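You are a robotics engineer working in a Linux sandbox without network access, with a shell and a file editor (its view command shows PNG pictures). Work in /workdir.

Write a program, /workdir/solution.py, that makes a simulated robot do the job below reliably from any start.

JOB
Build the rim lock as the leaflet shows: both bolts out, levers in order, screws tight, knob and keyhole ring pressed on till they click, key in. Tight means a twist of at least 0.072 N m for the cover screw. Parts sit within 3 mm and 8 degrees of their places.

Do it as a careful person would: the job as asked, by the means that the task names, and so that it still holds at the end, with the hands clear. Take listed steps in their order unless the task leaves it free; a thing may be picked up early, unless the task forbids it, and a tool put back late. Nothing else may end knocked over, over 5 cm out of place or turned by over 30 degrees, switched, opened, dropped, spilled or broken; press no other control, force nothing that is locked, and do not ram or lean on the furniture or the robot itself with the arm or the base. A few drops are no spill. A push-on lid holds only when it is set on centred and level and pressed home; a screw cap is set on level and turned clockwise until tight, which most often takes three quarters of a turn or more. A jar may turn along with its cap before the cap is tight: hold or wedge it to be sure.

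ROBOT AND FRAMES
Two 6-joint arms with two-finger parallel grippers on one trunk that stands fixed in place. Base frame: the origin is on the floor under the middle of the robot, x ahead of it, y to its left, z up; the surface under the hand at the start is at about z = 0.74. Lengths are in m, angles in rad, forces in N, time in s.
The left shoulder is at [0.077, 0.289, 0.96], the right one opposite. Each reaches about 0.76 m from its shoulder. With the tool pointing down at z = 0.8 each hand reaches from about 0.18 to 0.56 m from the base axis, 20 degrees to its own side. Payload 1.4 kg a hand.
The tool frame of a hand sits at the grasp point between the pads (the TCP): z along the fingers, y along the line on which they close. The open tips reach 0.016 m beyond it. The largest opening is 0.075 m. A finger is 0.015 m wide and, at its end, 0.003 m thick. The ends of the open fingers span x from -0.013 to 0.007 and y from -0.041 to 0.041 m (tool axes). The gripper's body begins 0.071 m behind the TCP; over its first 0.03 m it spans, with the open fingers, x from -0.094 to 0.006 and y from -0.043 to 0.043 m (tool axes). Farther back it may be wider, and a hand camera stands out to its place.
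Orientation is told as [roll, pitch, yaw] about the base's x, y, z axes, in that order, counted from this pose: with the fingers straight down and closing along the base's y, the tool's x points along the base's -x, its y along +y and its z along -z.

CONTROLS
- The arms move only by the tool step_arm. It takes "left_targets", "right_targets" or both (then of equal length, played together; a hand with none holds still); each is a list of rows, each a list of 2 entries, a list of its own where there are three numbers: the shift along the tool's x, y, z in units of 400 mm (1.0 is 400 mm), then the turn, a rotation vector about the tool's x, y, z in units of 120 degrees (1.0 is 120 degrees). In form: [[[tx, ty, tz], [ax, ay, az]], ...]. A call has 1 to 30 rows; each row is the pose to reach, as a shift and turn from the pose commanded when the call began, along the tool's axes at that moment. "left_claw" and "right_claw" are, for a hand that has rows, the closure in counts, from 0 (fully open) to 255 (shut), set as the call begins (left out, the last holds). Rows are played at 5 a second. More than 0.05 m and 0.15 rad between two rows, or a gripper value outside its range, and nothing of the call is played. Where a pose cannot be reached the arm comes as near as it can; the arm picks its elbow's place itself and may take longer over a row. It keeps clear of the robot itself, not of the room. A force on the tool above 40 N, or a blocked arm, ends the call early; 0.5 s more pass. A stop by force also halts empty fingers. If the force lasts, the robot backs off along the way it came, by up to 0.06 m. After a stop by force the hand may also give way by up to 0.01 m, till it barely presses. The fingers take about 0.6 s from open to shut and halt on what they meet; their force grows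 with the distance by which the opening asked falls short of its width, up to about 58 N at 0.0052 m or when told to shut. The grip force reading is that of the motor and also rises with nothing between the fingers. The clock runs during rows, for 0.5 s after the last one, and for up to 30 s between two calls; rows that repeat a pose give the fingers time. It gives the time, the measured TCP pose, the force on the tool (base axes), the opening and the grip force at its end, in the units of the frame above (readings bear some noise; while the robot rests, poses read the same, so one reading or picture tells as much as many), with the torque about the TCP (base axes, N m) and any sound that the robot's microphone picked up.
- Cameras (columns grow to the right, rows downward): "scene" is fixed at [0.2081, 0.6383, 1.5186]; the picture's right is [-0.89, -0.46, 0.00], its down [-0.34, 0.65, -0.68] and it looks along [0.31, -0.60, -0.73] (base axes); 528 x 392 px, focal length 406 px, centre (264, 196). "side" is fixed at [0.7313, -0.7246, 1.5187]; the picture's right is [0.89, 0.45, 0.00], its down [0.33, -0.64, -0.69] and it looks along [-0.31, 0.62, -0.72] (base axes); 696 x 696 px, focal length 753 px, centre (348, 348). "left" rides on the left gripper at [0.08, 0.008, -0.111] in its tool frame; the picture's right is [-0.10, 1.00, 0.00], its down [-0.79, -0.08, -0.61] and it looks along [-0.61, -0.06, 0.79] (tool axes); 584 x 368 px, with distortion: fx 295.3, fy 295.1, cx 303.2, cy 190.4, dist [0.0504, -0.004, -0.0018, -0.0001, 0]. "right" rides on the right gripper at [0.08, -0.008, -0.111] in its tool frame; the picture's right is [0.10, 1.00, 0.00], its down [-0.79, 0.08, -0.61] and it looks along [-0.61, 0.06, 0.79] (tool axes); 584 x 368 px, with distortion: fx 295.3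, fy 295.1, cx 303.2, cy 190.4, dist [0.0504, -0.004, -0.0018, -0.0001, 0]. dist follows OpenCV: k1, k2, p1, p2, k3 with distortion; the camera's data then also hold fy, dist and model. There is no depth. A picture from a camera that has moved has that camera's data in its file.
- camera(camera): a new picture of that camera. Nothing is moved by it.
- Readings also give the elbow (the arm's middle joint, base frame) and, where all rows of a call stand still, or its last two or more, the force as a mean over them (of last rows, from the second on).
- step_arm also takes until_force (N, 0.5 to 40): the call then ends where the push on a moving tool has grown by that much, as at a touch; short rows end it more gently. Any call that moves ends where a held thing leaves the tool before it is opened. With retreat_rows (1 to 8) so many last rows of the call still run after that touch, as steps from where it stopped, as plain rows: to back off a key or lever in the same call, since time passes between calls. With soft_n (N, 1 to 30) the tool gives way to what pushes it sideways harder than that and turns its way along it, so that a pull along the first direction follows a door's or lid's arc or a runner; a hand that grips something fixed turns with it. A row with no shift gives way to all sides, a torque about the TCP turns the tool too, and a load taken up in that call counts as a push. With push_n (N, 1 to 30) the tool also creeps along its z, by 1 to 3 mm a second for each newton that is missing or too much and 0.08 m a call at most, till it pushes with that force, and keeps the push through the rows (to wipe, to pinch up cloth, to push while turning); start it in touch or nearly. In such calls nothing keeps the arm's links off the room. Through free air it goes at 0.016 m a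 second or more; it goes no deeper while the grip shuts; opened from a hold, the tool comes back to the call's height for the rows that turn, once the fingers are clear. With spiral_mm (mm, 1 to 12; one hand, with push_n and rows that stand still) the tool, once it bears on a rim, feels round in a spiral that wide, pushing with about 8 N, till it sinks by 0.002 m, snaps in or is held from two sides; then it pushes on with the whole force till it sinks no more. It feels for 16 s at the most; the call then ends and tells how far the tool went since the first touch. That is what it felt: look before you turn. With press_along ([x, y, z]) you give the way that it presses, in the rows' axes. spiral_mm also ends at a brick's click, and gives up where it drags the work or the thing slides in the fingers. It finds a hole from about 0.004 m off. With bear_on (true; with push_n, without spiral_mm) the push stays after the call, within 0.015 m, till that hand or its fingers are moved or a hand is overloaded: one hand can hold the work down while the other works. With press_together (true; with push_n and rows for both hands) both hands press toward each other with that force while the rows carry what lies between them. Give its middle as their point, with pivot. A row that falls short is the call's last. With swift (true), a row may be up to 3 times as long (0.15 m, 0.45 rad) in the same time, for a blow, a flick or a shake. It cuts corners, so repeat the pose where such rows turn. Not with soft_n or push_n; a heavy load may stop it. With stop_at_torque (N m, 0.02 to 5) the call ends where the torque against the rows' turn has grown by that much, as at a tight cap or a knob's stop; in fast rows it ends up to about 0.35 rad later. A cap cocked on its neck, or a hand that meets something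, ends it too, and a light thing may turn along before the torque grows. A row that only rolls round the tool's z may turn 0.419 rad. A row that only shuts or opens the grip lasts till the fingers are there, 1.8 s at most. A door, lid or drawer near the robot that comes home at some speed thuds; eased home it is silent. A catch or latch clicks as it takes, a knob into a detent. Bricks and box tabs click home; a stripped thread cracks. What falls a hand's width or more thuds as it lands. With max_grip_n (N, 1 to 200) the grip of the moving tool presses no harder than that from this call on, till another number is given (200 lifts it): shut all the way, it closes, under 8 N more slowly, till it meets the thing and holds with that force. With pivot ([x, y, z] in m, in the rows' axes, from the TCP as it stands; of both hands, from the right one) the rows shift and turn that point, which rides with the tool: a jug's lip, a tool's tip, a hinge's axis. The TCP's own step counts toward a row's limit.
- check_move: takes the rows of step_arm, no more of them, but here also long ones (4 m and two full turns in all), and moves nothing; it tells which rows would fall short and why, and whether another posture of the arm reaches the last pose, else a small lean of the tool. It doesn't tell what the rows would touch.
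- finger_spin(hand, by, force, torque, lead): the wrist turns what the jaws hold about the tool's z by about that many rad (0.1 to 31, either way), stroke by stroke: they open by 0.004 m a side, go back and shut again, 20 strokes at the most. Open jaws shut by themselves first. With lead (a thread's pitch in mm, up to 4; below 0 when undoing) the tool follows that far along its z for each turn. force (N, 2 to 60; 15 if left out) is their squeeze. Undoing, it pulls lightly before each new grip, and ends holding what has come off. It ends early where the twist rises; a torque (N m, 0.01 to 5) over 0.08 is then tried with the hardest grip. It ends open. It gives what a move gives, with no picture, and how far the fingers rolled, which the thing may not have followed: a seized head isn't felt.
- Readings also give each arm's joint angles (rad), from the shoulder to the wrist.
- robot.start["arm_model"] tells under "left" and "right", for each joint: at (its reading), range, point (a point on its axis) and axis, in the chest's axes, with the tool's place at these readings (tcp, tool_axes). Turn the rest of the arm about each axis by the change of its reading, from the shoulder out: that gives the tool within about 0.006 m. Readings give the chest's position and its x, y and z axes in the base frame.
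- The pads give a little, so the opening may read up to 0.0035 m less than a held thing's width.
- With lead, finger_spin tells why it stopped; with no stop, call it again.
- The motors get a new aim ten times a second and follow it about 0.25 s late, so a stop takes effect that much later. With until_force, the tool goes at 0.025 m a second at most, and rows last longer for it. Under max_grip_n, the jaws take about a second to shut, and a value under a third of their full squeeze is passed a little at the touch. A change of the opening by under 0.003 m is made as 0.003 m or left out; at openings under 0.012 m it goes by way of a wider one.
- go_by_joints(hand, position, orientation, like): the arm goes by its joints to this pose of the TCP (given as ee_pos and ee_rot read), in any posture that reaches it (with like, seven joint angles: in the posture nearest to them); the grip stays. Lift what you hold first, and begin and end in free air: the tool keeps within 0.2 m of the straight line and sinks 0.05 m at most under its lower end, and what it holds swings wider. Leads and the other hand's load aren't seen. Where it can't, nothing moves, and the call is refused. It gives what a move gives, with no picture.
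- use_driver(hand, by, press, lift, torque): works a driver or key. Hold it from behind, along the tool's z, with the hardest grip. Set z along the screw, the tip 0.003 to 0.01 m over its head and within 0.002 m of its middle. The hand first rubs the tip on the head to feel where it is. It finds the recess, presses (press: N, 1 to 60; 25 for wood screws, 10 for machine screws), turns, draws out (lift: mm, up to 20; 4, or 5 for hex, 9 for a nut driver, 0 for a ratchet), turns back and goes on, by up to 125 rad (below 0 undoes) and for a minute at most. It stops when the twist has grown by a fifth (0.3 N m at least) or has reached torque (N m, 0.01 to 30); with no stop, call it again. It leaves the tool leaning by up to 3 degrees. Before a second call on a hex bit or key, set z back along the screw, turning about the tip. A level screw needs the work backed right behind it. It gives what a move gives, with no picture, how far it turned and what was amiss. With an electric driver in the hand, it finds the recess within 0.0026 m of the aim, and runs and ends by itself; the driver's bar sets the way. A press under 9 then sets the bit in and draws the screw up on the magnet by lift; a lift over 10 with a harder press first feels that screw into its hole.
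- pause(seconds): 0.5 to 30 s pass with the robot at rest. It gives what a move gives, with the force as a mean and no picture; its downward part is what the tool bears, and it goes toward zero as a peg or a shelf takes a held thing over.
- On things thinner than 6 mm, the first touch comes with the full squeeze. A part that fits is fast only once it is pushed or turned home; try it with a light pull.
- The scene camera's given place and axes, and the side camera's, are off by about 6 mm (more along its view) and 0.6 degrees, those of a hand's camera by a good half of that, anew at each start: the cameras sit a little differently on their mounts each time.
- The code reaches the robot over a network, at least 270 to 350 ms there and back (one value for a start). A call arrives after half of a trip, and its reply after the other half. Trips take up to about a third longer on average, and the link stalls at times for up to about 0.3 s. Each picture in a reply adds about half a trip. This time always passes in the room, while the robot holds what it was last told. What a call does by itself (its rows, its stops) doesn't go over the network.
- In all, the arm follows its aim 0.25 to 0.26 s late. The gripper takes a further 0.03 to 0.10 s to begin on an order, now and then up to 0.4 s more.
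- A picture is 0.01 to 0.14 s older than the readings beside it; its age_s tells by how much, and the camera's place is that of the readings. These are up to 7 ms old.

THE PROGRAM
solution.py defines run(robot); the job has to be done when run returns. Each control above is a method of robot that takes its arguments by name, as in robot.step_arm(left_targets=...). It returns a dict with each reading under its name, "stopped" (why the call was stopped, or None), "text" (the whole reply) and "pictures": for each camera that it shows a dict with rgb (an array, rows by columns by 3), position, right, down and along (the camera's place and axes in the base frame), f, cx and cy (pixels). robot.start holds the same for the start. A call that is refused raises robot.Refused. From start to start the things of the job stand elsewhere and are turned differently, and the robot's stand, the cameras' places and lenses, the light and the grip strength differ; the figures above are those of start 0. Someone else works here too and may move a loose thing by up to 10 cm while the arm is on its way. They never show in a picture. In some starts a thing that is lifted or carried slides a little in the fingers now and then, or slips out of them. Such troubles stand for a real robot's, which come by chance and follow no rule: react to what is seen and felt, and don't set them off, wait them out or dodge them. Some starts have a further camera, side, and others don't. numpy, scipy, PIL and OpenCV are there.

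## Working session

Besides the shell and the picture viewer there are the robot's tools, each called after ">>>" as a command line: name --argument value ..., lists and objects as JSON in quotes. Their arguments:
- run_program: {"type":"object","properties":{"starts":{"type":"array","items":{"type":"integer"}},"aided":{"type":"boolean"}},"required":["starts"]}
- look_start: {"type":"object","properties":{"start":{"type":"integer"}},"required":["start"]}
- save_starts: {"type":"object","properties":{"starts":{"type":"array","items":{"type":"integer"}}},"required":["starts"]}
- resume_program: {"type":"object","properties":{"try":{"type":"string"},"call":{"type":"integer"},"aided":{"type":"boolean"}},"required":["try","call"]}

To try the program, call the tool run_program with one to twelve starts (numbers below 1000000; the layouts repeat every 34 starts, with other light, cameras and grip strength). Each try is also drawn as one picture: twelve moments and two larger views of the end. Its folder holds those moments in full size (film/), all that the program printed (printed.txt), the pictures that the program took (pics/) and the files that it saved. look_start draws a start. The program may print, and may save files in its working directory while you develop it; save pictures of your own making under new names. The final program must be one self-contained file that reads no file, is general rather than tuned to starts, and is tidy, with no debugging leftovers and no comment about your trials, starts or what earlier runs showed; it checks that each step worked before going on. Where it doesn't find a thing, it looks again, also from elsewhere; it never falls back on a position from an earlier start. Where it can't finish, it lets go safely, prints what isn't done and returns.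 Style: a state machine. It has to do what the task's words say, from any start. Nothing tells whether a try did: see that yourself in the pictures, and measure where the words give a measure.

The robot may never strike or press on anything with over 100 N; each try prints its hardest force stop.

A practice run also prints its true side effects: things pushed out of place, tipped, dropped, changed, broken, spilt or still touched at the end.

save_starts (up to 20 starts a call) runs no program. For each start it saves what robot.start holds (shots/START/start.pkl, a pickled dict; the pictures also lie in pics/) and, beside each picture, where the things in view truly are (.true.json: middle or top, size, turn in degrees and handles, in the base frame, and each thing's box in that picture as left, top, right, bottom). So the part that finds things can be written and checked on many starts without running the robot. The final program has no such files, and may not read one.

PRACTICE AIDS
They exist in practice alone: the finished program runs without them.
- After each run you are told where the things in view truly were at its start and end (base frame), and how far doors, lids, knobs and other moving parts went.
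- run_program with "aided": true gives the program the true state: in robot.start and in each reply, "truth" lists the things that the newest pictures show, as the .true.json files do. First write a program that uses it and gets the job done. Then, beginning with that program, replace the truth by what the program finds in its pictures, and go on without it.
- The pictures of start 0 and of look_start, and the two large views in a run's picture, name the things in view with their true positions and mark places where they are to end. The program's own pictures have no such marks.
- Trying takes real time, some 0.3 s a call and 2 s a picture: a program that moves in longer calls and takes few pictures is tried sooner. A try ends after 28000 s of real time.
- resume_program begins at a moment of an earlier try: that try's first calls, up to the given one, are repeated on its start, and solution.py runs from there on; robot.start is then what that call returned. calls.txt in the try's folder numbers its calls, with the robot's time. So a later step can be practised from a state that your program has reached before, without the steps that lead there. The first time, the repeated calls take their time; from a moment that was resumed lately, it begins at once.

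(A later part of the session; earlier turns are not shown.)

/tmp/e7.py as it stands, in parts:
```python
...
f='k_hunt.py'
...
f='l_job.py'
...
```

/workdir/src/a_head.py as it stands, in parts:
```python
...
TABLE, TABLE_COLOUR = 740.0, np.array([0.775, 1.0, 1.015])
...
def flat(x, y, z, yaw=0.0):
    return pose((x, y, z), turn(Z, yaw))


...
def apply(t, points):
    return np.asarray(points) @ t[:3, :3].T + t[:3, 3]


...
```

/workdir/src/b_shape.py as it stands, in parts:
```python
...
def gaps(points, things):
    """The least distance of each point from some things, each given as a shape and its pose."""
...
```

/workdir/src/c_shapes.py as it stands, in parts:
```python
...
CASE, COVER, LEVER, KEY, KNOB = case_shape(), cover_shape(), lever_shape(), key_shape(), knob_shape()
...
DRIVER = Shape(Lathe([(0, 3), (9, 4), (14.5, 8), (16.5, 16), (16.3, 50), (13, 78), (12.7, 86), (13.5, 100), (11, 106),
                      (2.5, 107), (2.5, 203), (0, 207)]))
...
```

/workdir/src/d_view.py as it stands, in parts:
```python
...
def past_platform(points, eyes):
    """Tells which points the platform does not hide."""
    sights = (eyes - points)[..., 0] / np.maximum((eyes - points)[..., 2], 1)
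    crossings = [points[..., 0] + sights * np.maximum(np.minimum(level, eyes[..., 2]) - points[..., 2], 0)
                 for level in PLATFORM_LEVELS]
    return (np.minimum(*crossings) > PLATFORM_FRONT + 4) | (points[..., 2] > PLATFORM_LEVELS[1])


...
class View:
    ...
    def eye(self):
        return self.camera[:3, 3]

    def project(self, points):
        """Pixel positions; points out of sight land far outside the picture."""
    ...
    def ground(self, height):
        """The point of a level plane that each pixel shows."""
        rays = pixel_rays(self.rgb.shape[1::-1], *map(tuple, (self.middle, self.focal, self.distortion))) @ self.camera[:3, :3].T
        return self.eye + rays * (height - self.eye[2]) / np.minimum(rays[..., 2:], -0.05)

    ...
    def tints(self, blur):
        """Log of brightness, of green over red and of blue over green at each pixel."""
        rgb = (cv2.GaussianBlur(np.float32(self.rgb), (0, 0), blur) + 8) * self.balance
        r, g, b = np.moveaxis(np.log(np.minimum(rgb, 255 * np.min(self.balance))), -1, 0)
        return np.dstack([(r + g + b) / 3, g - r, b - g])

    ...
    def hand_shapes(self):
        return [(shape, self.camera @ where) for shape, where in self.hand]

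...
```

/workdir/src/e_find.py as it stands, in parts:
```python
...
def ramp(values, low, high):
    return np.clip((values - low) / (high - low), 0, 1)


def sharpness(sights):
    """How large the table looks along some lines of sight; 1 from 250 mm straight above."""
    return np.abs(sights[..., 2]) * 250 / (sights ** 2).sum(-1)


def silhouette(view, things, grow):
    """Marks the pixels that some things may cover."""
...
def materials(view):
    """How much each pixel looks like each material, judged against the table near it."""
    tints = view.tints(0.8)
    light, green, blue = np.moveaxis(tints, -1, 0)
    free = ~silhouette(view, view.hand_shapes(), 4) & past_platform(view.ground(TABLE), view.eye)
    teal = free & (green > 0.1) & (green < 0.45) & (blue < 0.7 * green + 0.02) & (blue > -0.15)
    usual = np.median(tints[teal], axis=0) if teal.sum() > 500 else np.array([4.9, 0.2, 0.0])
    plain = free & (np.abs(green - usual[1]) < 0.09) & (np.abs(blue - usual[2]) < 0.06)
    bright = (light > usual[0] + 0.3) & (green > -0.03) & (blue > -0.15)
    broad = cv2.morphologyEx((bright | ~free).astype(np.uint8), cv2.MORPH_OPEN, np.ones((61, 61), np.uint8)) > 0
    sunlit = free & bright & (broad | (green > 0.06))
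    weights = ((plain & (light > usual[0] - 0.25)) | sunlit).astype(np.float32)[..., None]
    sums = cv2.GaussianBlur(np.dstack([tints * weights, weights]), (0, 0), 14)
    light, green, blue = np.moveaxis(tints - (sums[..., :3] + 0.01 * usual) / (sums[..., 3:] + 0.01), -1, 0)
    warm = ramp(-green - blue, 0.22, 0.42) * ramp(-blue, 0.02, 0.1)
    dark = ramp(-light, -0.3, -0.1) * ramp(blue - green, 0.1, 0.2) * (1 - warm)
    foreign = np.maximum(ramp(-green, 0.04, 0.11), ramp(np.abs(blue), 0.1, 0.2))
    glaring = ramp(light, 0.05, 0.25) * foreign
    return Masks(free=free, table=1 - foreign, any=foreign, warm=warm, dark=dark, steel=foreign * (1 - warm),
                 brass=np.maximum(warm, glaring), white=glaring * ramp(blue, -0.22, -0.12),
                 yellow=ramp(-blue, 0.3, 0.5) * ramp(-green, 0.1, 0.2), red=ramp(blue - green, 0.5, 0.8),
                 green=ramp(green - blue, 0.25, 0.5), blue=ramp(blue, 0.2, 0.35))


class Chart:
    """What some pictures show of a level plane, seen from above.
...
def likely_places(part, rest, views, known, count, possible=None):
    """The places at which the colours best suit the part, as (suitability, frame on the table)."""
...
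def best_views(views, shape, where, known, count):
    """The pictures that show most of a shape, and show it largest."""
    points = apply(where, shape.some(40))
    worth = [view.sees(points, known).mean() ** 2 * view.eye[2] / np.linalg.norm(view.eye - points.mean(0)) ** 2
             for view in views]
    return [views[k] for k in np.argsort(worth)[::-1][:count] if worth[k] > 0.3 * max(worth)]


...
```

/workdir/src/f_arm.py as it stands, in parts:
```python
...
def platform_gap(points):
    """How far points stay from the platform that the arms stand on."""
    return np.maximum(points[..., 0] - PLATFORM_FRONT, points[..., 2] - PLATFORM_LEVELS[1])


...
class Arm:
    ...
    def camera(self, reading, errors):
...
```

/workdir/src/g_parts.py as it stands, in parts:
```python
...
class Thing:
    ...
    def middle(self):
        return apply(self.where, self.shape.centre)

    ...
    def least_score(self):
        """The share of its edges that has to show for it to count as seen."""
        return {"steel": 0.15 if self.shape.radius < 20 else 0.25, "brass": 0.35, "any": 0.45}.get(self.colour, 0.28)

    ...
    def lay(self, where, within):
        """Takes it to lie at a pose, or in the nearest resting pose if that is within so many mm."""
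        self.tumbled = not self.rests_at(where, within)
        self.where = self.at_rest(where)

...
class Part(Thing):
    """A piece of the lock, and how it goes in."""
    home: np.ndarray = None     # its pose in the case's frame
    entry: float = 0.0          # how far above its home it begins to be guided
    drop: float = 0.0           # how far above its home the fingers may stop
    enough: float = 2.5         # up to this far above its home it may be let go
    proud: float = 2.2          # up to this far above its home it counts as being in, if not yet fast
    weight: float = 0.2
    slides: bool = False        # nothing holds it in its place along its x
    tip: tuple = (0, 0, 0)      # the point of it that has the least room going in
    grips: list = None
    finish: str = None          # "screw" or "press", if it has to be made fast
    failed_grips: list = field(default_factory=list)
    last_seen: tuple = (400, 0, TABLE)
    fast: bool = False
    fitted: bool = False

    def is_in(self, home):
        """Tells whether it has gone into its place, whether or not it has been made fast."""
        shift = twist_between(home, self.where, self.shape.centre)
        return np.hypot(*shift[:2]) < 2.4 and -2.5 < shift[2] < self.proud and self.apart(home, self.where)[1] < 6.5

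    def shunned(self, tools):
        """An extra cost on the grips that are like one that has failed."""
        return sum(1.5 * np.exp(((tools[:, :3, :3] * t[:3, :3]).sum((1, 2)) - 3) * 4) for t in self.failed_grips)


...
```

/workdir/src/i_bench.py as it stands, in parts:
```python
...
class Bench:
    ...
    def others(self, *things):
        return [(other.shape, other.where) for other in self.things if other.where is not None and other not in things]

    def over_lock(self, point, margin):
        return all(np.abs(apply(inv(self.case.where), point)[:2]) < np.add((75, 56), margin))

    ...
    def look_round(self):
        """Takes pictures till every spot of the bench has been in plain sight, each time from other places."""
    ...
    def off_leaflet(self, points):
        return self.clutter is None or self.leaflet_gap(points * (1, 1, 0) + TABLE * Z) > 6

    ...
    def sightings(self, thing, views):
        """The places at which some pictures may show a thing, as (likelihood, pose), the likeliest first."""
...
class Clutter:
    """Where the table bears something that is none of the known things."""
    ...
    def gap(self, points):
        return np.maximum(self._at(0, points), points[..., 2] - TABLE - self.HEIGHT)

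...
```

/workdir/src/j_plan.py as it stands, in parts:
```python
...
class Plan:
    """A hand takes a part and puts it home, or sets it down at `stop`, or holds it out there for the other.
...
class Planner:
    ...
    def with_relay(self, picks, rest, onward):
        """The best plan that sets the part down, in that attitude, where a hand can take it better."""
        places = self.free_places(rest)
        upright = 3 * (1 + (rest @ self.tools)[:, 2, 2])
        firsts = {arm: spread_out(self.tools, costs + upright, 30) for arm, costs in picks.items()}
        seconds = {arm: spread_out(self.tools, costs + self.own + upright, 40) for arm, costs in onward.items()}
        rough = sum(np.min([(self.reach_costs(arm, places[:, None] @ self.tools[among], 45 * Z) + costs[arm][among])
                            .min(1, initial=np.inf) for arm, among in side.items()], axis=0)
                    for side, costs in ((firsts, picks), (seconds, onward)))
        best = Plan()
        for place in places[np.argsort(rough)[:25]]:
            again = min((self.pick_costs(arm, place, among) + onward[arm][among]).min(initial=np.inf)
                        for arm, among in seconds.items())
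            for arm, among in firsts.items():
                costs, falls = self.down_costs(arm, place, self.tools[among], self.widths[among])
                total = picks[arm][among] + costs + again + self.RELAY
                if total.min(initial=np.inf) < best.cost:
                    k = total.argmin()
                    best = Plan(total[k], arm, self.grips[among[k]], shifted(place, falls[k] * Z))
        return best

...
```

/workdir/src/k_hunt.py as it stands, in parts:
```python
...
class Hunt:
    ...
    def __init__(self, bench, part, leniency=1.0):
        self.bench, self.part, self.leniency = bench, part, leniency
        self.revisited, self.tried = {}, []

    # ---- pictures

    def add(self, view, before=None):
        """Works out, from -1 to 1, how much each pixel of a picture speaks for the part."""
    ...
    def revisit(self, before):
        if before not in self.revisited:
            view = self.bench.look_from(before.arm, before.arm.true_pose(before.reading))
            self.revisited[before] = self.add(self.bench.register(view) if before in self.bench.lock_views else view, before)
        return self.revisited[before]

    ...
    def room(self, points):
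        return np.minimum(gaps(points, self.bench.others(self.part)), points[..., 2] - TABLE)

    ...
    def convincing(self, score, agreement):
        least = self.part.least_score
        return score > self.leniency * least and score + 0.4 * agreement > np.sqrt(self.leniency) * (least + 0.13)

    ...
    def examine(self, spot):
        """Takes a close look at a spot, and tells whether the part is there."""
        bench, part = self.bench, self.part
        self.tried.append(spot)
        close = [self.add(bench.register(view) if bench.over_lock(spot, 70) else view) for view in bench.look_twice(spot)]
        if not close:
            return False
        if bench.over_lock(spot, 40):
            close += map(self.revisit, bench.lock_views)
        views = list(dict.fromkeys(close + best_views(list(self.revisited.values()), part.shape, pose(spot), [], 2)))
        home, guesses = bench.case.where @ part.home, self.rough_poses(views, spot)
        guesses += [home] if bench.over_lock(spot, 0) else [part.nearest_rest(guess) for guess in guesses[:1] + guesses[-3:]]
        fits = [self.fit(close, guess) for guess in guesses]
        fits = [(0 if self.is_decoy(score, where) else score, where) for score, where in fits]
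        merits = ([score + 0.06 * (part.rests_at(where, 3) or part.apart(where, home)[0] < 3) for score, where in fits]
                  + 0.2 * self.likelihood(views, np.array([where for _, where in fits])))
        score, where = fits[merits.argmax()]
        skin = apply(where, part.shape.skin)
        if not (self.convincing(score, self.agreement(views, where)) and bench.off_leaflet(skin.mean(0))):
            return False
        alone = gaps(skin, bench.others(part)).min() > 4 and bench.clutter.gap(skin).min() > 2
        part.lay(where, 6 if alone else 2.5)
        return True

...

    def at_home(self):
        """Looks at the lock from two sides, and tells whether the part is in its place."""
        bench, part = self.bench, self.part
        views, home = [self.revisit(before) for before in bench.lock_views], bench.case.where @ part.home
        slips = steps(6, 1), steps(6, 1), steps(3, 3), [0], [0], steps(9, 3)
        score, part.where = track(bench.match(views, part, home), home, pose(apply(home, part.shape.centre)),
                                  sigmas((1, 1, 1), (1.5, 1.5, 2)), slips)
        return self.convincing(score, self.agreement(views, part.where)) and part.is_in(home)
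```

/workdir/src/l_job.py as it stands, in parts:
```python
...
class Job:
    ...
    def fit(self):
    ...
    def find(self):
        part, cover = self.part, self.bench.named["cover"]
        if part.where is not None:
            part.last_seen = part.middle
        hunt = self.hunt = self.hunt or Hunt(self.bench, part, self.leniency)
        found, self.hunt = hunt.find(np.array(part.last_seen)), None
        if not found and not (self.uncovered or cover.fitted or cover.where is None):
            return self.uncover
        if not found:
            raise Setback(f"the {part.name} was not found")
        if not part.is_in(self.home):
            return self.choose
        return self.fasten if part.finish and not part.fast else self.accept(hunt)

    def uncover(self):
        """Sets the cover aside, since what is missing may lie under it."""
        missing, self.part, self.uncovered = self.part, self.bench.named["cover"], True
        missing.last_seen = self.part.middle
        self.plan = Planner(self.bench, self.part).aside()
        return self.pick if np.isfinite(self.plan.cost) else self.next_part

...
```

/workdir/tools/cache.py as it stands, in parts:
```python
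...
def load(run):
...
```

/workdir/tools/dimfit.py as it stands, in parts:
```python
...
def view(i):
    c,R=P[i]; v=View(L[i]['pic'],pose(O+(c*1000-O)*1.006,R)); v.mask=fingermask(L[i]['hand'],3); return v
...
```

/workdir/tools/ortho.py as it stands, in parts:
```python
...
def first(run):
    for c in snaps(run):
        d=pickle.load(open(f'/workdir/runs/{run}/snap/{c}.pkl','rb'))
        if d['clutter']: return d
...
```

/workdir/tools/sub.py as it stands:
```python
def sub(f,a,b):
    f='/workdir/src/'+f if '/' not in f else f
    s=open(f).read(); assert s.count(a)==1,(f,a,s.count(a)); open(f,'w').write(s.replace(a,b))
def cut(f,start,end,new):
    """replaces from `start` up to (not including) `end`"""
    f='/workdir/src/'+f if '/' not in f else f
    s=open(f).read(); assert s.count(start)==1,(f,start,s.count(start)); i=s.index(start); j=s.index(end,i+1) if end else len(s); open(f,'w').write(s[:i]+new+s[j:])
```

```bash
cd /workdir && export OMP_NUM_THREADS=1 && cat tools/relocate.py tools/cache.py tools/hunt.py | head -90; grep -n "EXAMINE\|suspects" runs/048_start134/log.txt | head -40 | cut -c1-160; cat src/d_view.py | sed -n 1,40p; grep -n "def platform_gap" -A8 src/*.py
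```

```text
import sys; sys.path.insert(0,'/workdir/tools')
from cache import *
for run in sys.argv[1:]:
    t0=time.time(); B=load(run); out=[]
    B.clutter=Clutter(B.views,[(s,w) for s,w in B.others() if s.radius>50 and s is not DRIVER])
    foot=[(lambda g:(g<=0).any() and int(560+2*(g<=0).argmax()))(B.leaflet_gap(np.c_[np.arange(560,826,2),np.full(133,y),np.full(133,TABLE)])) for y in range(-400,401,100)]
    steel=('key','spring','first screw','second screw')
    for n in steel: B.named[n].where=None
    for n in ('red lever','yellow lever','green lever','blue lever','white lever','knob','keyhole ring',*steel):
        p=B.named[n]; l=B.locate(p,B.views); o=B.old[n]
        d='None' if p.where is None else 'new%s'%p.middle[:2].round() if o is None or np.linalg.norm(p.middle-apply(o,p.shape.centre))>5 else '=' 
        out.append('%s %.2f %s'%(n[:3],l,d))
    print(run,foot,' | '.join(out),'%.0fs'%(time.time()-t0),flush=True)
"""calibrated survey views of a run, for working on the finder offline"""
import sys; sys.path.insert(0,'/workdir/tools')
from resurvey import *
def snaps(run): return sorted(int(os.path.basename(f)[:-4]) for f in glob.glob(f'/workdir/runs/{run}/snap/*.pkl'))
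def load(run):
    for c in snaps(run):
        d=pickle.load(open(f'/workdir/runs/{run}/snap/{c}.pkl','rb'))
        if d['clutter']: break
    r=R(); r.start=d['start']=pickle.load(open(f'/workdir/runs/{run}/snap/0.pkl','rb'))['start']
    for s in('left','right'): r.start['pictures'][s]['rgb']=cv2.imread(f'/workdir/runs/{run}/pics/000_{s}.png')[:,:,::-1].copy()
    B=Job(r).bench
    nominal={a.side:a.mount.copy() for a in B.arms}; A={a.side:a for a in B.arms}
    for a,v in zip(B.arms,d['arms']): a.mount,a.errors=v['mount'],v['errors']
    last=min(r['vid'] for r in d['refs']['lock_views']); bench=[r['vid'] for r in d['refs']['bench_views']]
    calls={f:c for c,f in __import__('picfile')._map(run).items()}
    for p in pictures(run):
        p['call']=calls[p['file']]
        if p['call']>=last: break
        a=A[p['side']]; p['rgb']=cv2.imread(p['file'])[:,:,::-1].copy()
        rd=camera_pose(p)@inv(nominal[a.side]); q=a.linkage.joints(rd)[0]; a.play_taken=np.clip(a.play_taken+a.swing-q,-a.PLAY,a.PLAY); a.swing=q
        v=View(p); v.arm,v.reading,v.shapes,v.vid=a,nudged(rd,np.r_[0,0,0,Z*a.play_taken],a.linkage.base),hand_shapes(75),p['call']; a.place(v); B.views.append(v)
    B.bench_views=[v for v in B.views if v.vid in bench]; B.old={k:t['where'] for k,t in d['things'].items()}
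    for t in B.things: t.where=B.old.get(t.name)
    return B
RUNS=['035_start18','035_start21','035_start23','035_start28','035_start30','036_start102','036_start104','036_start105','036_start109','036_start110','036_start113']
if __name__=='__main__':
    for run in RUNS: B=load(run); print(run,len(B.views),len(B.bench_views),[k for k,w in B.old.items() if w is None])
"""hunt.py RUN [k]: replays the k-th examine of a run offline"""
from ev import *
from snap import load_snap
def hunts(run):
    more=[]; events(run,more); out=[]; adds=[]
    for e,V in more:
        if e[0]=='add': adds.append((e,V))
        else: out.append((e,[a for a in adds if a[0][2] in e[2]])); 
    if not out or adds[-1][0][6]>out[-1][0][6]:
        import re; l=[x for x in open(folder(run)+'/log.txt') if 'EXAMINE [' in x][-1]; spot=np.array(list(map(float,l.split('[')[1].split(']')[0].split()))); c=int(l.split()[0])
        f=int([x for x in open(folder(run)+'/log.txt') if '== find' in x][-1].split()[0]); mine=[a for a in adds if a[0][6]>f]
        out.append((('examine',mine[0][0][1],[a[0][2] for a in mine],spot,None,[],mine[-1][0][6]),mine))
    return out
def setup(run,e,adds):
    snaps=[int(os.path.basename(f)[:-4]) for f in glob.glob(folder(run)+'/snap/*.pkl')]; job=load_snap(os.path.basename(folder(run)),max(s for s in snaps if s<adds[0][0][6])); B=job.bench
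    for t in B.things: t.where=adds[-1][0][5][t.name]
    H=Hunt(B,B.named[e[1]]); H.fresh=[]; lock=[r['vid'] for r in job.d['refs']['lock_views']]; H.lock=[]
    for (_,name,vid,bid,scene,wh,call),V in adds:
        before=bid and V[bid]
        if before: before.scene={t:scene[t.name] for t in B.things}
        v=H.add(V[vid],before or None)
        if before: H.revisited[before]=v
        else: H.fresh.append(v)
        if bid in lock: H.lock.append(v)
    B.lock_views=[b for b in H.revisited if b.vid in lock]
    H.add=lambda v,b=None:v; B.register=lambda v:v; B.look_twice=lambda *a:H.fresh[-2:]
    H.fits=[]; fit=H.fit; H.fit=lambda *a:H.fits.append(fit(*a)) or H.fits[-1]
    conv=H.convincing; H.convincing=lambda s,a:print('  score %.2f agreement %.2f'%(s,a)) or conv(s,a)
    return B,H
def pictures(B,H,spot,size=300):
    ims=[]; p=H.part; W=p.where if p.where is not None else max(H.fits,key=lambda f:f[0])[1]
    for v in H.fresh[-2:]:
        u=v.project(spot); h=max(30,p.shape.radius*1.5*295/np.linalg.norm(v.eye-spot)); box=[u-h,u+h]
        ims.append(draw(v,[(p.shape,W)],size,0,B.others(p),box)); a=np.clip(u-h,0,[570,355]).astype(int); b=(u+h).astype(int)
        ims.append(cv2.resize((v.materials['sought']*255).astype(np.uint8)[a[1]:b[1],a[0]:b[0]],ims[-1].shape[1::-1]))
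    return ims
if __name__=='__main__':
    ims=[]; labels=[]
    for arg in sys.argv[1:]:
        run,*ks=arg.split(':'); HH=hunts(run)
        for k in map(int,ks) if ks else range(len(HH)):
            e,adds=HH[k]; B,H=setup(run,e,adds); t=time.time(); r=H.examine(e[3])
            print(run,k,e[1],r,'%.1f s'%(time.time()-t),' '.join('%.2f'%s for s,_ in H.fits),r and (H.part.middle,H.part.tumbled,H.part.where[2,:3]))
            ims+=pictures(B,H,e[3],380); labels+=['%s:%d %s'%(run,k,e[1]),'','','']
    mont(ims,4,labels=labels)
111: 257  742.8    suspects [214.0 272.8] [418.0 190.8] [746.0 260.8] last [256.5 -72.0 742.8]
112: 257  742.8    EXAMINE [214.0 272.8 752.0]
118: 264  759.6    EXAMINE [418.0 190.8 752.0]
123: 270  772.5    EXAMINE [746.0 260.8 752.0]
141: 291  825.8    suspects last [723.4 247.0 769.1]
164: 352  965.6    suspects last [723.4 247.0 769.1]
186: 420 1119.6    EXAMINE [255.6 -73.3 743.5]
207: 448 1198.5    suspects [278.0 -120.5] [248.0 -212.5] [218.0 273.5] [802.0 -220.5] [234.0 325.5] last [300.5 -155.6 740.7]
208: 448 1198.5    EXAMINE [278.0 -120.5 752.0]
232: 479 1298.2    suspects [280.0 -113.8] [270.0 -149.8] [246.0 -213.8] [416.0 192.2] [216.0 274.2] [358.0 188.2] last [271.6 -129.5 746.0]
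233: 479 1298.2    EXAMINE [280.0 -113.8 752.0]
260: 513 1398.6    suspects [280.0 -115.7] [270.0 -151.7] [246.0 -213.7] [368.0 186.3] [418.0 186.3] [316.0 178.3] last [274.2 -122.3 745.7]
261: 513 1398.6    EXAMINE [280.0 -115.7 752.0]
308: 569 1538.3    suspects [402.0 -15.1] [392.0 -101.1] [402.0 -71.1] [218.0 272.9] [234.0 326.9] [770.0 214.9] last [406.1 31.5 763.5]
309: 569 1538.3    EXAMINE [402.0 -15.1 752.0]
328: 593 1611.5    suspects [402.0 -13.4] [392.0 -103.4] [402.0 -71.4] [214.0 272.6] [746.0 260.6] [232.0 326.6] last [404.9 31.5 756.2]
329: 593 1611.5    EXAMINE [402.0 -13.4 752.0]
353: 627 1720.8    suspects [398.0 -43.7] [216.0 274.3] [462.0 -99.7] [474.0 -65.7] [766.0 254.3] [234.0 326.3] last [407.3 87.3 757.0]
354: 627 1720.8    EXAMINE [398.0 -43.7 752.0]
381: 659 1822.5    suspects [398.0 -44.7] [316.0 179.3] [462.0 -98.7] [416.0 189.3] [476.0 -64.7] [214.0 273.3] last [405.6 34.8 759.1]
382: 659 1822.5    EXAMINE [398.0 -44.7 752.0]
410: 694 1932.2    suspects [400.0 -40.6] [404.0 35.4] [216.0 275.4] [420.0 197.4] [472.0 159.4] [768.0 261.4] last [395.7 -65.9 778.9]
411: 694 1932.2    EXAMINE [400.0 -40.6 752.0]
442: 734 2061.9    suspects [398.0 -40.2] [442.0 -172.2] [404.0 39.8] [418.0 187.8] [216.0 273.8] [360.0 189.8] last [399.5 -65.3 783.3]
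443: 734 2061.9    EXAMINE [398.0 -40.2 752.0]
470: 767 2158.3    suspects [398.0 -40.1] [442.0 -172.1] [214.0 275.9] [768.0 253.9] [236.0 325.9] last [403.0 -60.0 773.9]
471: 767 2158.3    EXAMINE [398.0 -40.1 752.0]
494: 802 2273.0    suspects [408.0 65.9] [402.0 -34.1] [218.0 273.9] [476.0 -64.1] [766.0 253.9] [728.0 269.9] last [406.7 91.0 758.8]
495: 802 2273.0    EXAMINE [408.0 65.9 752.0]
# ---------------------------------------------------------------- pictures and edge fitting

def sample(image, uv):
    """Bilinear samples of an image at an array of pixel positions."""
    count = uv[..., 0].size
    grid = np.zeros((count // 1024 + 1, 1024, 2), np.float32)
    grid.reshape(-1, 2)[:count] = uv.reshape(-1, 2)
    values = cv2.remap(image, grid, None, cv2.INTER_LINEAR, borderMode=cv2.BORDER_REPLICATE)
    return values.reshape(-1, *image.shape[2:])[:count].reshape(uv.shape[:-1] + image.shape[2:])


@functools.cache
def pixel_rays(size, middle, focal, distortion):
    """The line of sight of each pixel, in the camera's axes."""
    uv = np.dstack(np.meshgrid(*map(np.arange, size)))
    xy = cv2.undistortPoints(((uv - middle) / focal).reshape(-1, 1, 2), np.eye(3), np.array(distortion))
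    return np.dstack([xy.reshape(uv.shape), np.ones(uv.shape[:2])]).astype(np.float32)


def past_platform(points, eyes):
    """Tells which points the platform does not hide."""
    sights = (eyes - points)[..., 0] / np.maximum((eyes - points)[..., 2], 1)
    crossings = [points[..., 0] + sights * np.maximum(np.minimum(level, eyes[..., 2]) - points[..., 2], 0)
                 for level in PLATFORM_LEVELS]
    return (np.minimum(*crossings) > PLATFORM_FRONT + 4) | (points[..., 2] > PLATFORM_LEVELS[1])


def colour_balance(rgb):
    """Gains that undo a camera's colour cast, judged by the greenest part of a picture, which is the table."""
    pixels = cv2.blur(rgb, (5, 5)).reshape(-1, 3) + 8.0
    green = pixels[:, 1] / pixels[:, 0]
    table = np.median(pixels[green > np.percentile(green, 75)], axis=0)
    return np.float32(TABLE_COLOUR * table[1] / table)


class View:
    """One picture of a hand camera, with the camera's pose and the hand's own shapes in its frame."""
    COLOURS = np.array([[0.3, 0.55, 0.15], [0.6, -0.6, 0.0], [0.4, 0.4, -0.8]], np.float32)

    def __init__(self, picture, camera=None):
src/f_arm.py:25:def platform_gap(points):
src/f_arm.py-26-    """How far points stay from the platform that the arms stand on."""
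src/f_arm.py-27-    return np.maximum(points[..., 0] - PLATFORM_FRONT, points[..., 2] - PLATFORM_LEVELS[1])
src/f_arm.py-28-
src/f_arm.py-29-
src/f_arm.py-30-def glide(start, end, stride=30.0, with_start=False):
src/f_arm.py-31-    """Evenly spaced poses on the straight way from start to end."""
src/f_arm.py-32-    shift, swing = end[:3, 3] - start[:3, 3], rotvec(end[:3, :3] @ start[:3, :3].T)
src/f_arm.py-33-    count = int(max(np.linalg.norm(shift) / stride, np.linalg.norm(swing) / 0.1)) + 1
```

```bash
cd /workdir && export OMP_NUM_THREADS=1 && rm -f /tmp/a.png; timeout 200 python3 tools/mosaic.py 048_start134 130 330 -130 150 4 2>&1 | tail -3; cat tools/mosaic.py
```

```text
"""mosaic.py RUN [x0 x1 y0 y1 scale]: top view from the survey pictures"""
import sys; sys.path.insert(0,'/workdir/tools')
from cache import *
def mosaic(B,x0=150,x1=830,y0=-620,y1=620,s=1.25,h=4):
    xs=np.arange(x1,x0,-1/s); ys=np.arange(y1,y0,-1/s); cells=np.dstack([*np.meshgrid(xs,ys,indexing='ij'),np.full((len(xs),len(ys)),TABLE+h)])
    best=np.zeros(cells.shape[:2]); out=np.zeros(cells.shape,np.uint8)
    for v in B.views:
        uv=v.project(cells).astype(np.float32); free=(~silhouette(v,v.hand_shapes(),6)).astype(np.float32)
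        w=cv2.remap(free,uv,None,cv2.INTER_LINEAR)*sharpness(cells-v.eye); m=w>best; best[m]=w[m]; out[m]=cv2.remap(v.rgb,uv,None,cv2.INTER_CUBIC)[m]
    out=out[:,:,::-1].copy()
    for x in range(int(x0//100+1)*100,x1,100): cv2.putText(out,str(x),(0,int((x1-x)*s)),0,.4,(0,255,255))
    for y in range(int(y0//100+1)*100,y1,100): cv2.putText(out,str(y),(int((y1-y)*s),out.shape[0]-3),0,.4,(0,255,255))
    for t in B.things:
        if t.where is not None and t.colour=='steel': m=t.middle; cv2.circle(out,(int((y1-m[1])*s),int((x1-m[0])*s)),int(25*s),(0,0,255),1)
    return out
if __name__=='__main__':
    B=load(sys.argv[1]); a=[int(v) for v in sys.argv[2:6]]+[float(v) for v in sys.argv[6:]]; cv2.imwrite('/tmp/a.png',mosaic(B,*a))
```

View /tmp/a.png

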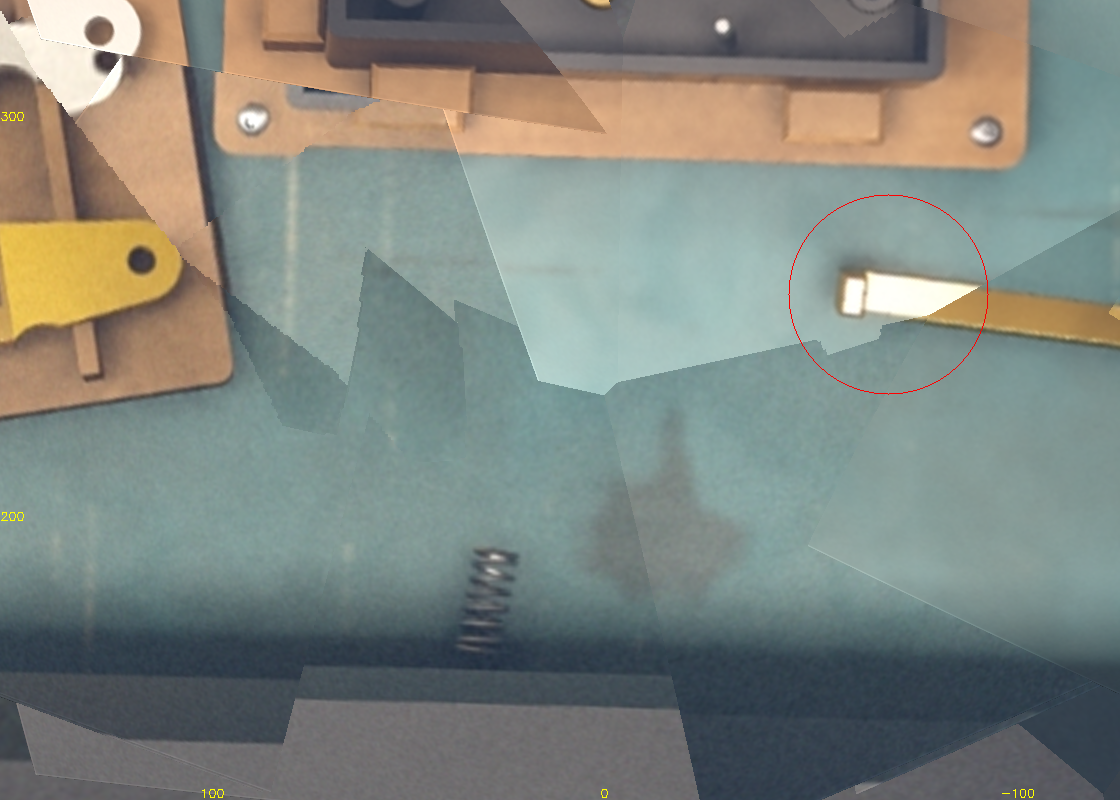

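```bash
cd /workdir && export OMP_NUM_THREADS=1 && cat > /tmp/sp.py <<'E'
import sys; sys.path.insert(0,'/workdir/tools')
from cache import *
B=load(sys.argv[1]); p=B.named['spring']; p.where=None
spot=np.array([float(sys.argv[2]),float(sys.argv[3]),TABLE+6])
B.clutter=Clutter(B.views,[(s,w) for s,w in B.others() if s.radius>50 and s is not DRIVER])
for l,w in B.sightings(p,B.views): print(round(l,3),apply(w,p.shape.centre).round())
print([(round(s,2),w[:2,3].round()) for s,w in likely_places(p,p.rests[0],B.views,B.others(p),10,B.off_leaflet)])
ims=[]
for v in B.views:
    u=v.project(spot)
    if 20<u[0]<564 and 20<u[1]<348 and (spot-v.eye)@v.camera[:3,2]>0:
        v.materials=v.materials or materials(v)
        a=(u-30).clip(0).astype(int); f=lambda im:cv2.resize(im[a[1]:a[1]+60,a[0]:a[0]+60],(190,190),interpolation=cv2.INTER_CUBIC)
        m=(np.dstack([v.materials['steel'],v.materials['free'],v.materials['steel']])*255).astype(np.uint8)
        im=np.vstack([f(v.rgb[:,:,::-1]),f(m)]); cv2.putText(im,'%d %s %.2f'%(v.vid,v.eye.round()[:2].astype(int),sharpness(spot-v.eye)),(2,12),0,.4,(0,0,255)); ims.append(im)
while len(ims)%8: ims.append(ims[0]*0)
cv2.imwrite('/tmp/b.png',np.vstack([np.hstack(ims[i:i+8]) for i in range(0,len(ims),8)]))
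E
timeout 200 python3 /tmp/sp.py 048_start134 182 30
```

```text
0.089 [256. -73. 743.]
0.027 [284. 510. 746.]
0.022 [656. 495. 746.]
0.015 [ 342. -593.  746.]
0.011 [454. 519. 746.]
0.008 [188. -17. 746.]
[(np.float32(0.45), array([192., -16.])), (np.float32(0.44), array([282., 512.])), (np.float32(0.37), array([ 348., -594.])), (np.float32(0.31), array([450., 518.])), (np.float32(0.31), array([650., 494.])), (np.float32(0.31), array([256., -72.])), (np.float32(0.28), array([662., 346.])), (np.float32(0.26), array([ 252., -108.])), (np.float32(0.25), array([ 250., -124.])), (np.float32(0.25), array([480., -58.]))]
```

View /tmp/b.png

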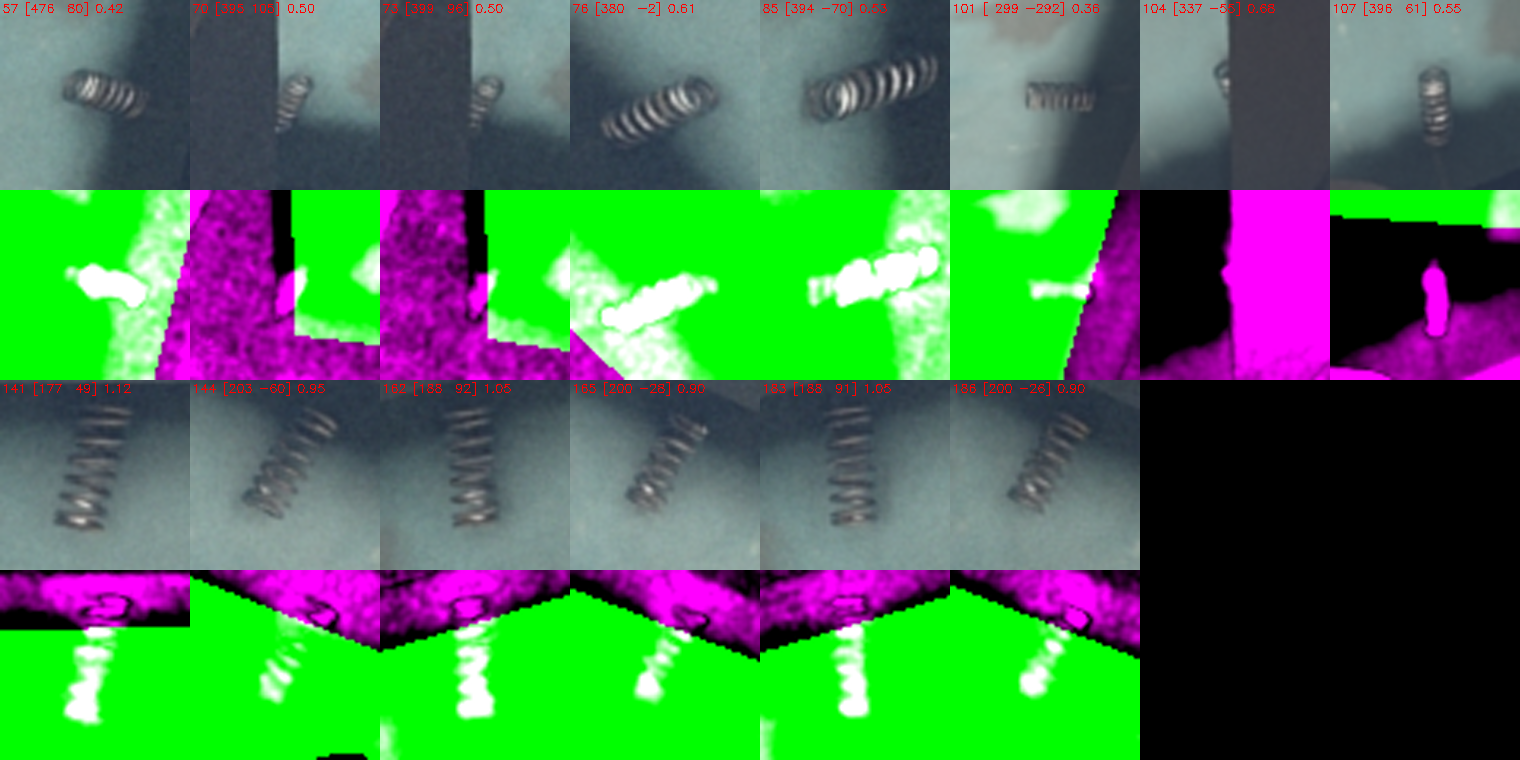

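```bash
cd /workdir && export OMP_NUM_THREADS=1 && sed -n 40,148p src/d_view.py | grep -n "def tints" -A14; cat > /tmp/sh.py <<'E'
import sys; sys.path.insert(0,'/workdir/tools')
from cache import *
def rel(view):
    t=view.tints(0.8); light,green,blue=np.moveaxis(t,-1,0)
    free = ~silhouette(view, view.hand_shapes(), 4) & past_platform(view.ground(TABLE), view.eye)
    teal = free & (green > 0.1) & (green < 0.45) & (blue < 0.7 * green + 0.02) & (blue > -0.15)
    usual = np.median(t[teal], axis=0) if teal.sum() > 500 else np.array([4.9, 0.2, 0.0])
    return t-usual,free,usual
for run in sys.argv[1:]:
    B=load(run); S=[];C=[];SP=[];U=[]
    for v in B.views:
        t,free,u=rel(v); U.append(u); g=v.ground(TABLE); known=silhouette(v,B.others(),12)
        m=free&~known&(g[...,0]<260)&(np.abs(g[...,1])<350)&(t[...,0]<-0.55)
        S.append(t[m][::7])
        c=B.named['cover']
        if c.where is not None: C.append(t[free&silhouette(v,[(c.shape,c.where)],0)][::7])
        for n in ('key','first screw','second screw'):
            c=B.named[n]
            if c.where is not None: SP.append(t[free&silhouette(v,[(c.shape,c.where)],0)&(t[...,0]<-0.55)])
    f=lambda A:(lambda a:'%6d '%len(a)+(' '.join(str(np.percentile(a[:,k],[10,50,90]).round(2)) for k in range(3)) if len(a) else ''))(np.vstack(A))
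    print(run,np.median(U,0).round(2)); print('  shadow',f(S)); print('  cover ',f(C)); print('  steel ',f(SP))
E
timeout 500 python3 /tmp/sh.py 048_start134 047_start134 048_start145 048_start119 048_start120 048_start130 048_start133 048_start139
```

```text
39:    def tints(self, blur):
40-        """Log of brightness, of green over red and of blue over green at each pixel."""
41-        rgb = (cv2.GaussianBlur(np.float32(self.rgb), (0, 0), blur) + 8) * self.balance
42-        r, g, b = np.moveaxis(np.log(np.minimum(rgb, 255 * np.min(self.balance))), -1, 0)
43-        return np.dstack([(r + g + b) / 3, g - r, b - g])
44-
45-    @functools.lru_cache(maxsize=12)
46-    def slopes(self, cue, coarse):
47-        """Gradients as a tensor per pixel, scaled so that the picture's grain is about 1.
48-
49-        The cue "shade" takes brightness and colour, "tint" only the table's green, which
50-        passes over the highlights on steel.
51-        """
52-        if coarse:
53-            tensor = self.slopes(cue, False)
048_start134 [4.99 0.2  0.01]
  shadow   7370 [-0.8  -0.72 -0.61] [-0.02  0.01  0.05] [0.11 0.15 0.18]
  cover   16639 [-0.58 -0.46  0.05] [-0.23 -0.19 -0.14] [-0.03  0.08  0.14]
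  steel      84 [-0.65 -0.58 -0.55] [-0.05 -0.01  0.04] [0.07 0.09 0.11]
047_start134 [5.01 0.2  0.01]
  shadow   4831 [-0.81 -0.72 -0.61] [-0.02  0.01  0.05] [0.1  0.14 0.16]
  cover    9508 [-0.53 -0.45  0.03] [-0.24 -0.2  -0.13] [-0.02  0.07  0.13]
  steel      32 [-0.61 -0.57 -0.56] [-0.07 -0.02  0.01] [0.06 0.08 0.1 ]
048_start145 [5.01 0.22 0.01]
  shadow  12134 [-0.92 -0.83 -0.66] [-0.11 -0.07 -0.03] [0.14 0.19 0.22]
  cover   27358 [-0.53 -0.32  0.05] [-0.25 -0.22 -0.15] [-0.04  0.03  0.12]
  steel      23 [-0.62 -0.58 -0.56] [-0.17 -0.12 -0.02] [0.05 0.07 0.09]
048_start119 [4.93 0.21 0.02]
  shadow   1410 [-0.96 -0.89 -0.67] [-0.12 -0.06 -0.01] [0.13 0.23 0.26]
  cover   20114 [-0.54 -0.38 -0.06] [-0.24 -0.21 -0.14] [-0.01  0.06  0.12]
  steel      92 [-0.65 -0.58 -0.55] [-0.15 -0.09 -0.04] [0.05 0.07 0.1 ]
048_start120 [4.88 0.22 0.01]
  shadow  10346 [-0.86 -0.79 -0.64] [-0.11 -0.06 -0.03] [0.16 0.22 0.24]
  cover   13284 [-0.52 -0.35 -0.08] [-0.23 -0.2  -0.14] [-0.01  0.07  0.13]
  steel     133 [-0.71 -0.63 -0.56] [-0.22 -0.08  0.01] [0.08 0.14 0.16]
048_start130 [4.95 0.21 0.01]
  shadow  10319 [-0.82 -0.73 -0.63] [-0.11 -0.07 -0.04] [0.18 0.23 0.25]
  cover   17417 [-0.6  -0.5  -0.24] [-0.22 -0.17 -0.1 ] [0.04 0.12 0.16]
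  steel       9 [-0.65 -0.58 -0.57] [-0.1  -0.09 -0.07] [0.07 0.08 0.12]
048_start133 [4.88 0.21 0.01]
  shadow   2245 [-0.86 -0.77 -0.67] [-0.08 -0.04 -0.01] [0.18 0.25 0.27]
  cover   24407 [-0.54 -0.35 -0.04] [-0.26 -0.18 -0.13] [-0.04  0.08  0.14]
  steel      13 [-0.6  -0.57 -0.56] [-0.06 -0.01  0.04] [0.11 0.13 0.15]
048_start139 [4.97 0.22 0.01]
  shadow   2276 [-0.84 -0.78 -0.6 ] [-0.14 -0.09 -0.04] [0.16 0.23 0.26]
  cover   22779 [-0.53 -0.44 -0.19] [-0.22 -0.19 -0.12] [0.02 0.09 0.13]
  steel      29 [-0.66 -0.59 -0.56] [-0.12 -0.09 -0.03] [0.1  0.12 0.15]
```

```bash
cd /workdir && export OMP_NUM_THREADS=1 && cp -r src bak/src_0320 && python3 - <<'E'
import sys; sys.path.insert(0,'tools')
from sub import *
sub('src/e_find.py',"""    foreign = np.maximum(ramp(-green, 0.04, 0.11), ramp(np.abs(blue), 0.1, 0.2))
""","""    gloom = np.maximum(-light - 0.25, 0)    # a deep shadow is bluish
    foreign = np.maximum(ramp(-green - 0.1 * gloom, 0.04, 0.11), ramp(np.abs(blue - 0.35 * gloom), 0.1, 0.2))
""")
E
cat > tools/resteel.py <<'E'
import sys; sys.path.insert(0,'/workdir/tools')
from cache import *
for run in sys.argv[1:]:
    t0=time.time(); B=load(run); out=[]
    B.clutter=Clutter(B.views,[(s,w) for s,w in B.others() if s.radius>50 and s is not DRIVER])
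    steel=('key','spring','first screw','second screw')
    for n in steel: B.named[n].where=None
    for n in steel:
        p=B.named[n]; S=B.sightings(p,B.views); p.where=S[0][1] if S else None; o=B.old[n]; l=S[0][0] if S else 0
        d='None' if p.where is None else 'new%s'%p.middle[:2].round() if o is None or np.linalg.norm(p.middle-apply(o,p.shape.centre))>5 else '=' 
        out.append('%s %.2f/%.2f %s'%(n[:3],l,S[1][0] if len(S)>1 else 0,d))
    print(run,' | '.join(out),'%.0fs'%(time.time()-t0),flush=True)
E
cat tools/sub.py; head -12 tools/resurvey.py; timeout 500 python3 tools/resteel.py 048_start134 047_start134 048_start145 048_start119 048_start120 048_start130 048_start133 048_start139 047_start135 047_start136 047_start141 047_start142
```

```text
def sub(f,a,b):
    f='/workdir/src/'+f if '/' not in f else f
    s=open(f).read(); assert s.count(a)==1,(f,a,s.count(a)); open(f,'w').write(s.replace(a,b))
def cut(f,start,end,new):
    """replaces from `start` up to (not including) `end`"""
    f='/workdir/src/'+f if '/' not in f else f
    s=open(f).read(); assert s.count(start)==1,(f,start,s.count(start)); i=s.index(start); j=s.index(end,i+1) if end else len(s); open(f,'w').write(s[:i]+new+s[j:])
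import sys; sys.path.insert(0,'/workdir/tools')
from snap import *
import json
def pictures(run):
    out=[]
    for f in sorted(glob.glob(f'/workdir/runs/{run}/pics/*.json'),key=lambda f:int(os.path.basename(f).split('_')[0])):
        b=os.path.basename(f)[:-5]; k,side=b.split('_')[:2]
        if int(k) and side in('left','right'):
            p=json.load(open(f)); p['file']=f[:-4]+'png'; p['side']=side; p['call']=int(k); out.append(p)
    return out
def resurvey(run,keep=None):
    d=pickle.load(open(f'/workdir/runs/{run}/snap/0.pkl','rb')); r=R(); r.start=d['start']; B=Job(r).bench; P=pictures(run)
048_start134 key 0.41/0.08 = | spr 0.11/0.03 new[177.  29.] | fir 0.19/0.16 = | sec 0.16/0.04 = 19s
047_start134 key 0.45/0.09 = | spr 0.11/0.02 new[179.  30.] | fir 0.18/0.17 new[400. 465.] | sec 0.17/0.04 new[408. 296.] 18s
048_start145 key 0.34/0.08 = | spr 0.11/0.05 new[268.   1.] | fir 0.25/0.14 = | sec 0.14/0.06 = 20s
048_start119 key 0.29/0.09 = | spr 0.28/0.08 = | fir 0.17/0.16 = | sec 0.16/0.09 = 17s
048_start120 key 0.36/0.07 = | spr 0.34/0.05 = | fir 0.15/0.12 = | sec 0.12/0.03 = 16s
048_start130 key 0.35/0.09 = | spr 0.25/0.07 = | fir 0.28/0.10 = | sec 0.10/0.05 = 15s
048_start133 key 0.22/0.00 = | spr 0.14/0.07 = | fir 0.22/0.22 new[568. 102.] | sec 0.22/0.05 new[285. 355.] 14s
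048_start139 key 0.41/0.08 = | spr 0.34/0.05 = | fir 0.27/0.15 = | sec 0.15/0.09 = 16s
047_start135 key 0.35/0.09 = | spr 0.42/0.06 = | fir 0.20/0.17 = | sec 0.17/0.08 = 23s
047_start136 key 0.42/0.10 = | spr 0.28/0.15 = | fir 0.19/0.18 = | sec 0.18/0.06 = 18s
047_start141 key 0.34/0.10 = | spr 0.28/0.03 = | fir 0.17/0.16 = | sec 0.16/0.05 = 16s
047_start142 key 0.17/0.07 = | spr 0.12/0.06 = | fir 0.23/0.15 = | sec 0.15/0.06 = 18s
```

```bash
cd /workdir && export OMP_NUM_THREADS=1 && python3 - <<'E'
import sys; sys.path.insert(0,'tools')
from sub import *
sub('k_hunt.py',"self.revisited, self.tried = {}, []\n\n    # ---- pictures","self.revisited, self.tried, self.finds = {}, [], []\n        self.last = apply(part.last_seen, part.shape.centre)\n\n    # ---- pictures")
sub('k_hunt.py','''"""Takes a close look at a spot, and tells whether the part is there."""''','''"""Takes a close look at a spot, and tells whether the part is there beyond doubt."""''')
sub('k_hunt.py',"""        fits = [self.fit(close, guess) for guess in guesses]
""","""        guesses += [part.last_seen] * int(np.linalg.norm(spot - self.last) < 30)
        fits = [self.fit(close, guess) for guess in guesses]
""")
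cut('k_hunt.py',"        score, where = fits[merits.argmax()]","    def at_home(self):",'''        return self.note(views, *fits[merits.argmax()])

    def note(self, views, score, where):
        """Keeps a fit that may be the part. It is worth less in mid-air, or where earlier finds have come to nothing."""
        bench, part, agreement = self.bench, self.part, self.agreement(views, where)
        middle, skin = apply(where, part.shape.centre), apply(where, part.shape.skin)
        if not (self.convincing(score, agreement) and bench.off_leaflet(middle) and (agreement > 0.15 or bench.over_lock(middle, 0))):
            return False
        letdowns = sum(np.linalg.norm(middle - other) < 30 for other in part.found_at)
        worth = score + 0.1 * agreement - 0.04 * min(letdowns, 3) - 0.005 * max(self.room(skin).min() - 4, 0)
        self.finds.append((worth, where))
        return worth > (2 if part.colour == "steel" else 1) * part.least_score + 0.02

    # ---- searches

    def suspects(self):
        """The spots at which the pictures show signs of the part, the likeliest first."""
        shape, views = self.part.shape, list(self.revisited.values())
        chart, size = Chart(views, TABLE + 12, [], "sought"), (3 + shape.radius / 2.5) / Chart.CELL
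        shares = cv2.GaussianBlur(chart.looks[0].clip(0), (0, 0), size) * 2 * np.pi * (size * Chart.CELL) ** 2 / (shape.area / 6)
        shares *= self.bench.off_leaflet(chart.cells) & (platform_gap(chart.cells) > -5)
        peaks = (shares == ndimage.maximum_filter(shares, int(3 * size))) & (shares > 0.15)
        ranks = np.abs(np.log(shares[peaks])) + np.linalg.norm((chart.cells[peaks] - self.last)[:, :2], axis=1) / 150
        return [self.last] * int(self.agreement(views, self.part.last_seen) > 0.2) + list(chart.cells[peaks][np.argsort(ranks)])

    def look_into(self, spots, count):
        fresh = (spot for spot in spots if all(np.linalg.norm((spot - other)[:2]) > 15 for other in self.tried))
        return any(map(self.examine, itertools.islice(fresh, count)))

    def search(self, befores):
        for before in befores:
            self.revisit(before)
        return self.look_into(self.suspects(), 3)

    def search_anew(self):
        self.revisited, self.tried = {view: self.add(view) for view in self.bench.look_round()}, []
        sightings = self.bench.sightings(self.part, list(self.revisited))
        return self.look_into([apply(where, self.part.shape.centre) for _, where in sightings], 2) or self.search([])

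    def find(self):
        """Looks near where the part was last, then all over the bench, and then once more from other places.

        It stops at a find that is beyond doubt, or else takes the best one.
        """
        bench, part = self.bench, self.part
        part.where = None
        near = best_views(bench.bench_views, COVER, flat(*self.last[:2], TABLE), [], 2)
        if not (self.search(bench.lock_views + near[:1] if bench.over_lock(self.last, 90) else near)
                or self.search(bench.lock_views + bench.bench_views) or self.search_anew() or self.finds):
            return False
        _, where = max(self.finds, key=lambda find: find[0])
        skin = apply(where, part.shape.skin)
        alone = gaps(skin, bench.others(part)).min() > 4 and bench.clutter.gap(skin).min() > 2
        part.lay(where, 6 if alone else 2.5)
        part.found_at.append(part.middle)
        return True

''')
sub('g_parts.py',"    last_seen: tuple = (400, 0, TABLE)\n","    found_at: list = field(default_factory=list)\n    last_seen: np.ndarray = field(default_factory=lambda: flat(400, 0, TABLE))\n")
sub('g_parts.py','"steel": 0.15 if self.shape.radius < 20 else 0.25,','"steel": 0.12 + self.shape.radius / 400,')
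sub('l_job.py',"part.last_seen = part.middle\n","part.last_seen = part.where\n")
sub('l_job.py',"hunt.find(np.array(part.last_seen))","hunt.find()")
sub('l_job.py',"missing.last_seen = self.part.middle","missing.last_seen = flat(*self.part.middle[:2], TABLE)")
sub('j_plan.py',"""        best = Plan()
        for place in places[np.argsort(rough)[:25]]:
""","""        size = np.ptp(apply(rest, self.part.shape.skin), axis=0)
        best, wobble = Plan(), max(size[2] / size[:2].min() - 3, 0)
        for place in places[np.argsort(rough)[:25]]:
""")
sub('j_plan.py',"again + self.RELAY\n","again + self.RELAY + wobble\n")
E
grep -n "def flat" -A3 src/a_head.py; grep -n "Hunt\|last_seen\|failed_grips" dev/*.py tools/snap.py tools/mk.py tools/dryall.py | cut -c1-260; cat tools/plans.py
```

```text
52:def flat(x, y, z, yaw=0.0):
53-    return pose((x, y, z), turn(Z, yaw))
54-
55-
dev/wrap.py:30:_add, _examine, _convincing, _suspects = Hunt.add, Hunt.examine, Hunt.convincing, Hunt.suspects
dev/wrap.py:39:_hfit = Hunt.fit
dev/wrap.py:46:Hunt.add, Hunt.examine, Hunt.convincing, Hunt.suspects, Hunt.fit = add, examine, convincing, suspects, hfit
dev/wrap.py:101:KEEP = ('where', 'tumbled', 'fitted', 'failed_grips', 'fast', 'last_seen')
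tools/dryall.py:35:_c=Hunt.convincing; Hunt.convincing=lambda s,a,b:_c(s,a,b) or True
import sys; sys.path.insert(0,'/workdir/tools')
from snap import *
for n in map(int,sys.argv[1:]):
    B=layout(n); out=[]; t0=time.time()
    for p in B.parts:
        if p.where is not None:
            try:
                pl=Planner(B,p).best()
                if not np.isfinite(pl.cost): raise Setback()
                kind='D%s'%pl.drag[:2].round() if pl.drag is not None else 'H' if pl.taker else 'R' if pl.stop is not None else ''
                out.append('%s:%s%s%.0f'%(p.name[:3],pl.arm.side[0],kind,pl.cost))
            except Setback as e: out.append(p.name[:3]+':XXX'); why(B,p)
        p.where=B.case.where@p.home
    print(n,' '.join(out),'%.0fs'%(time.time()-t0),flush=True)
```

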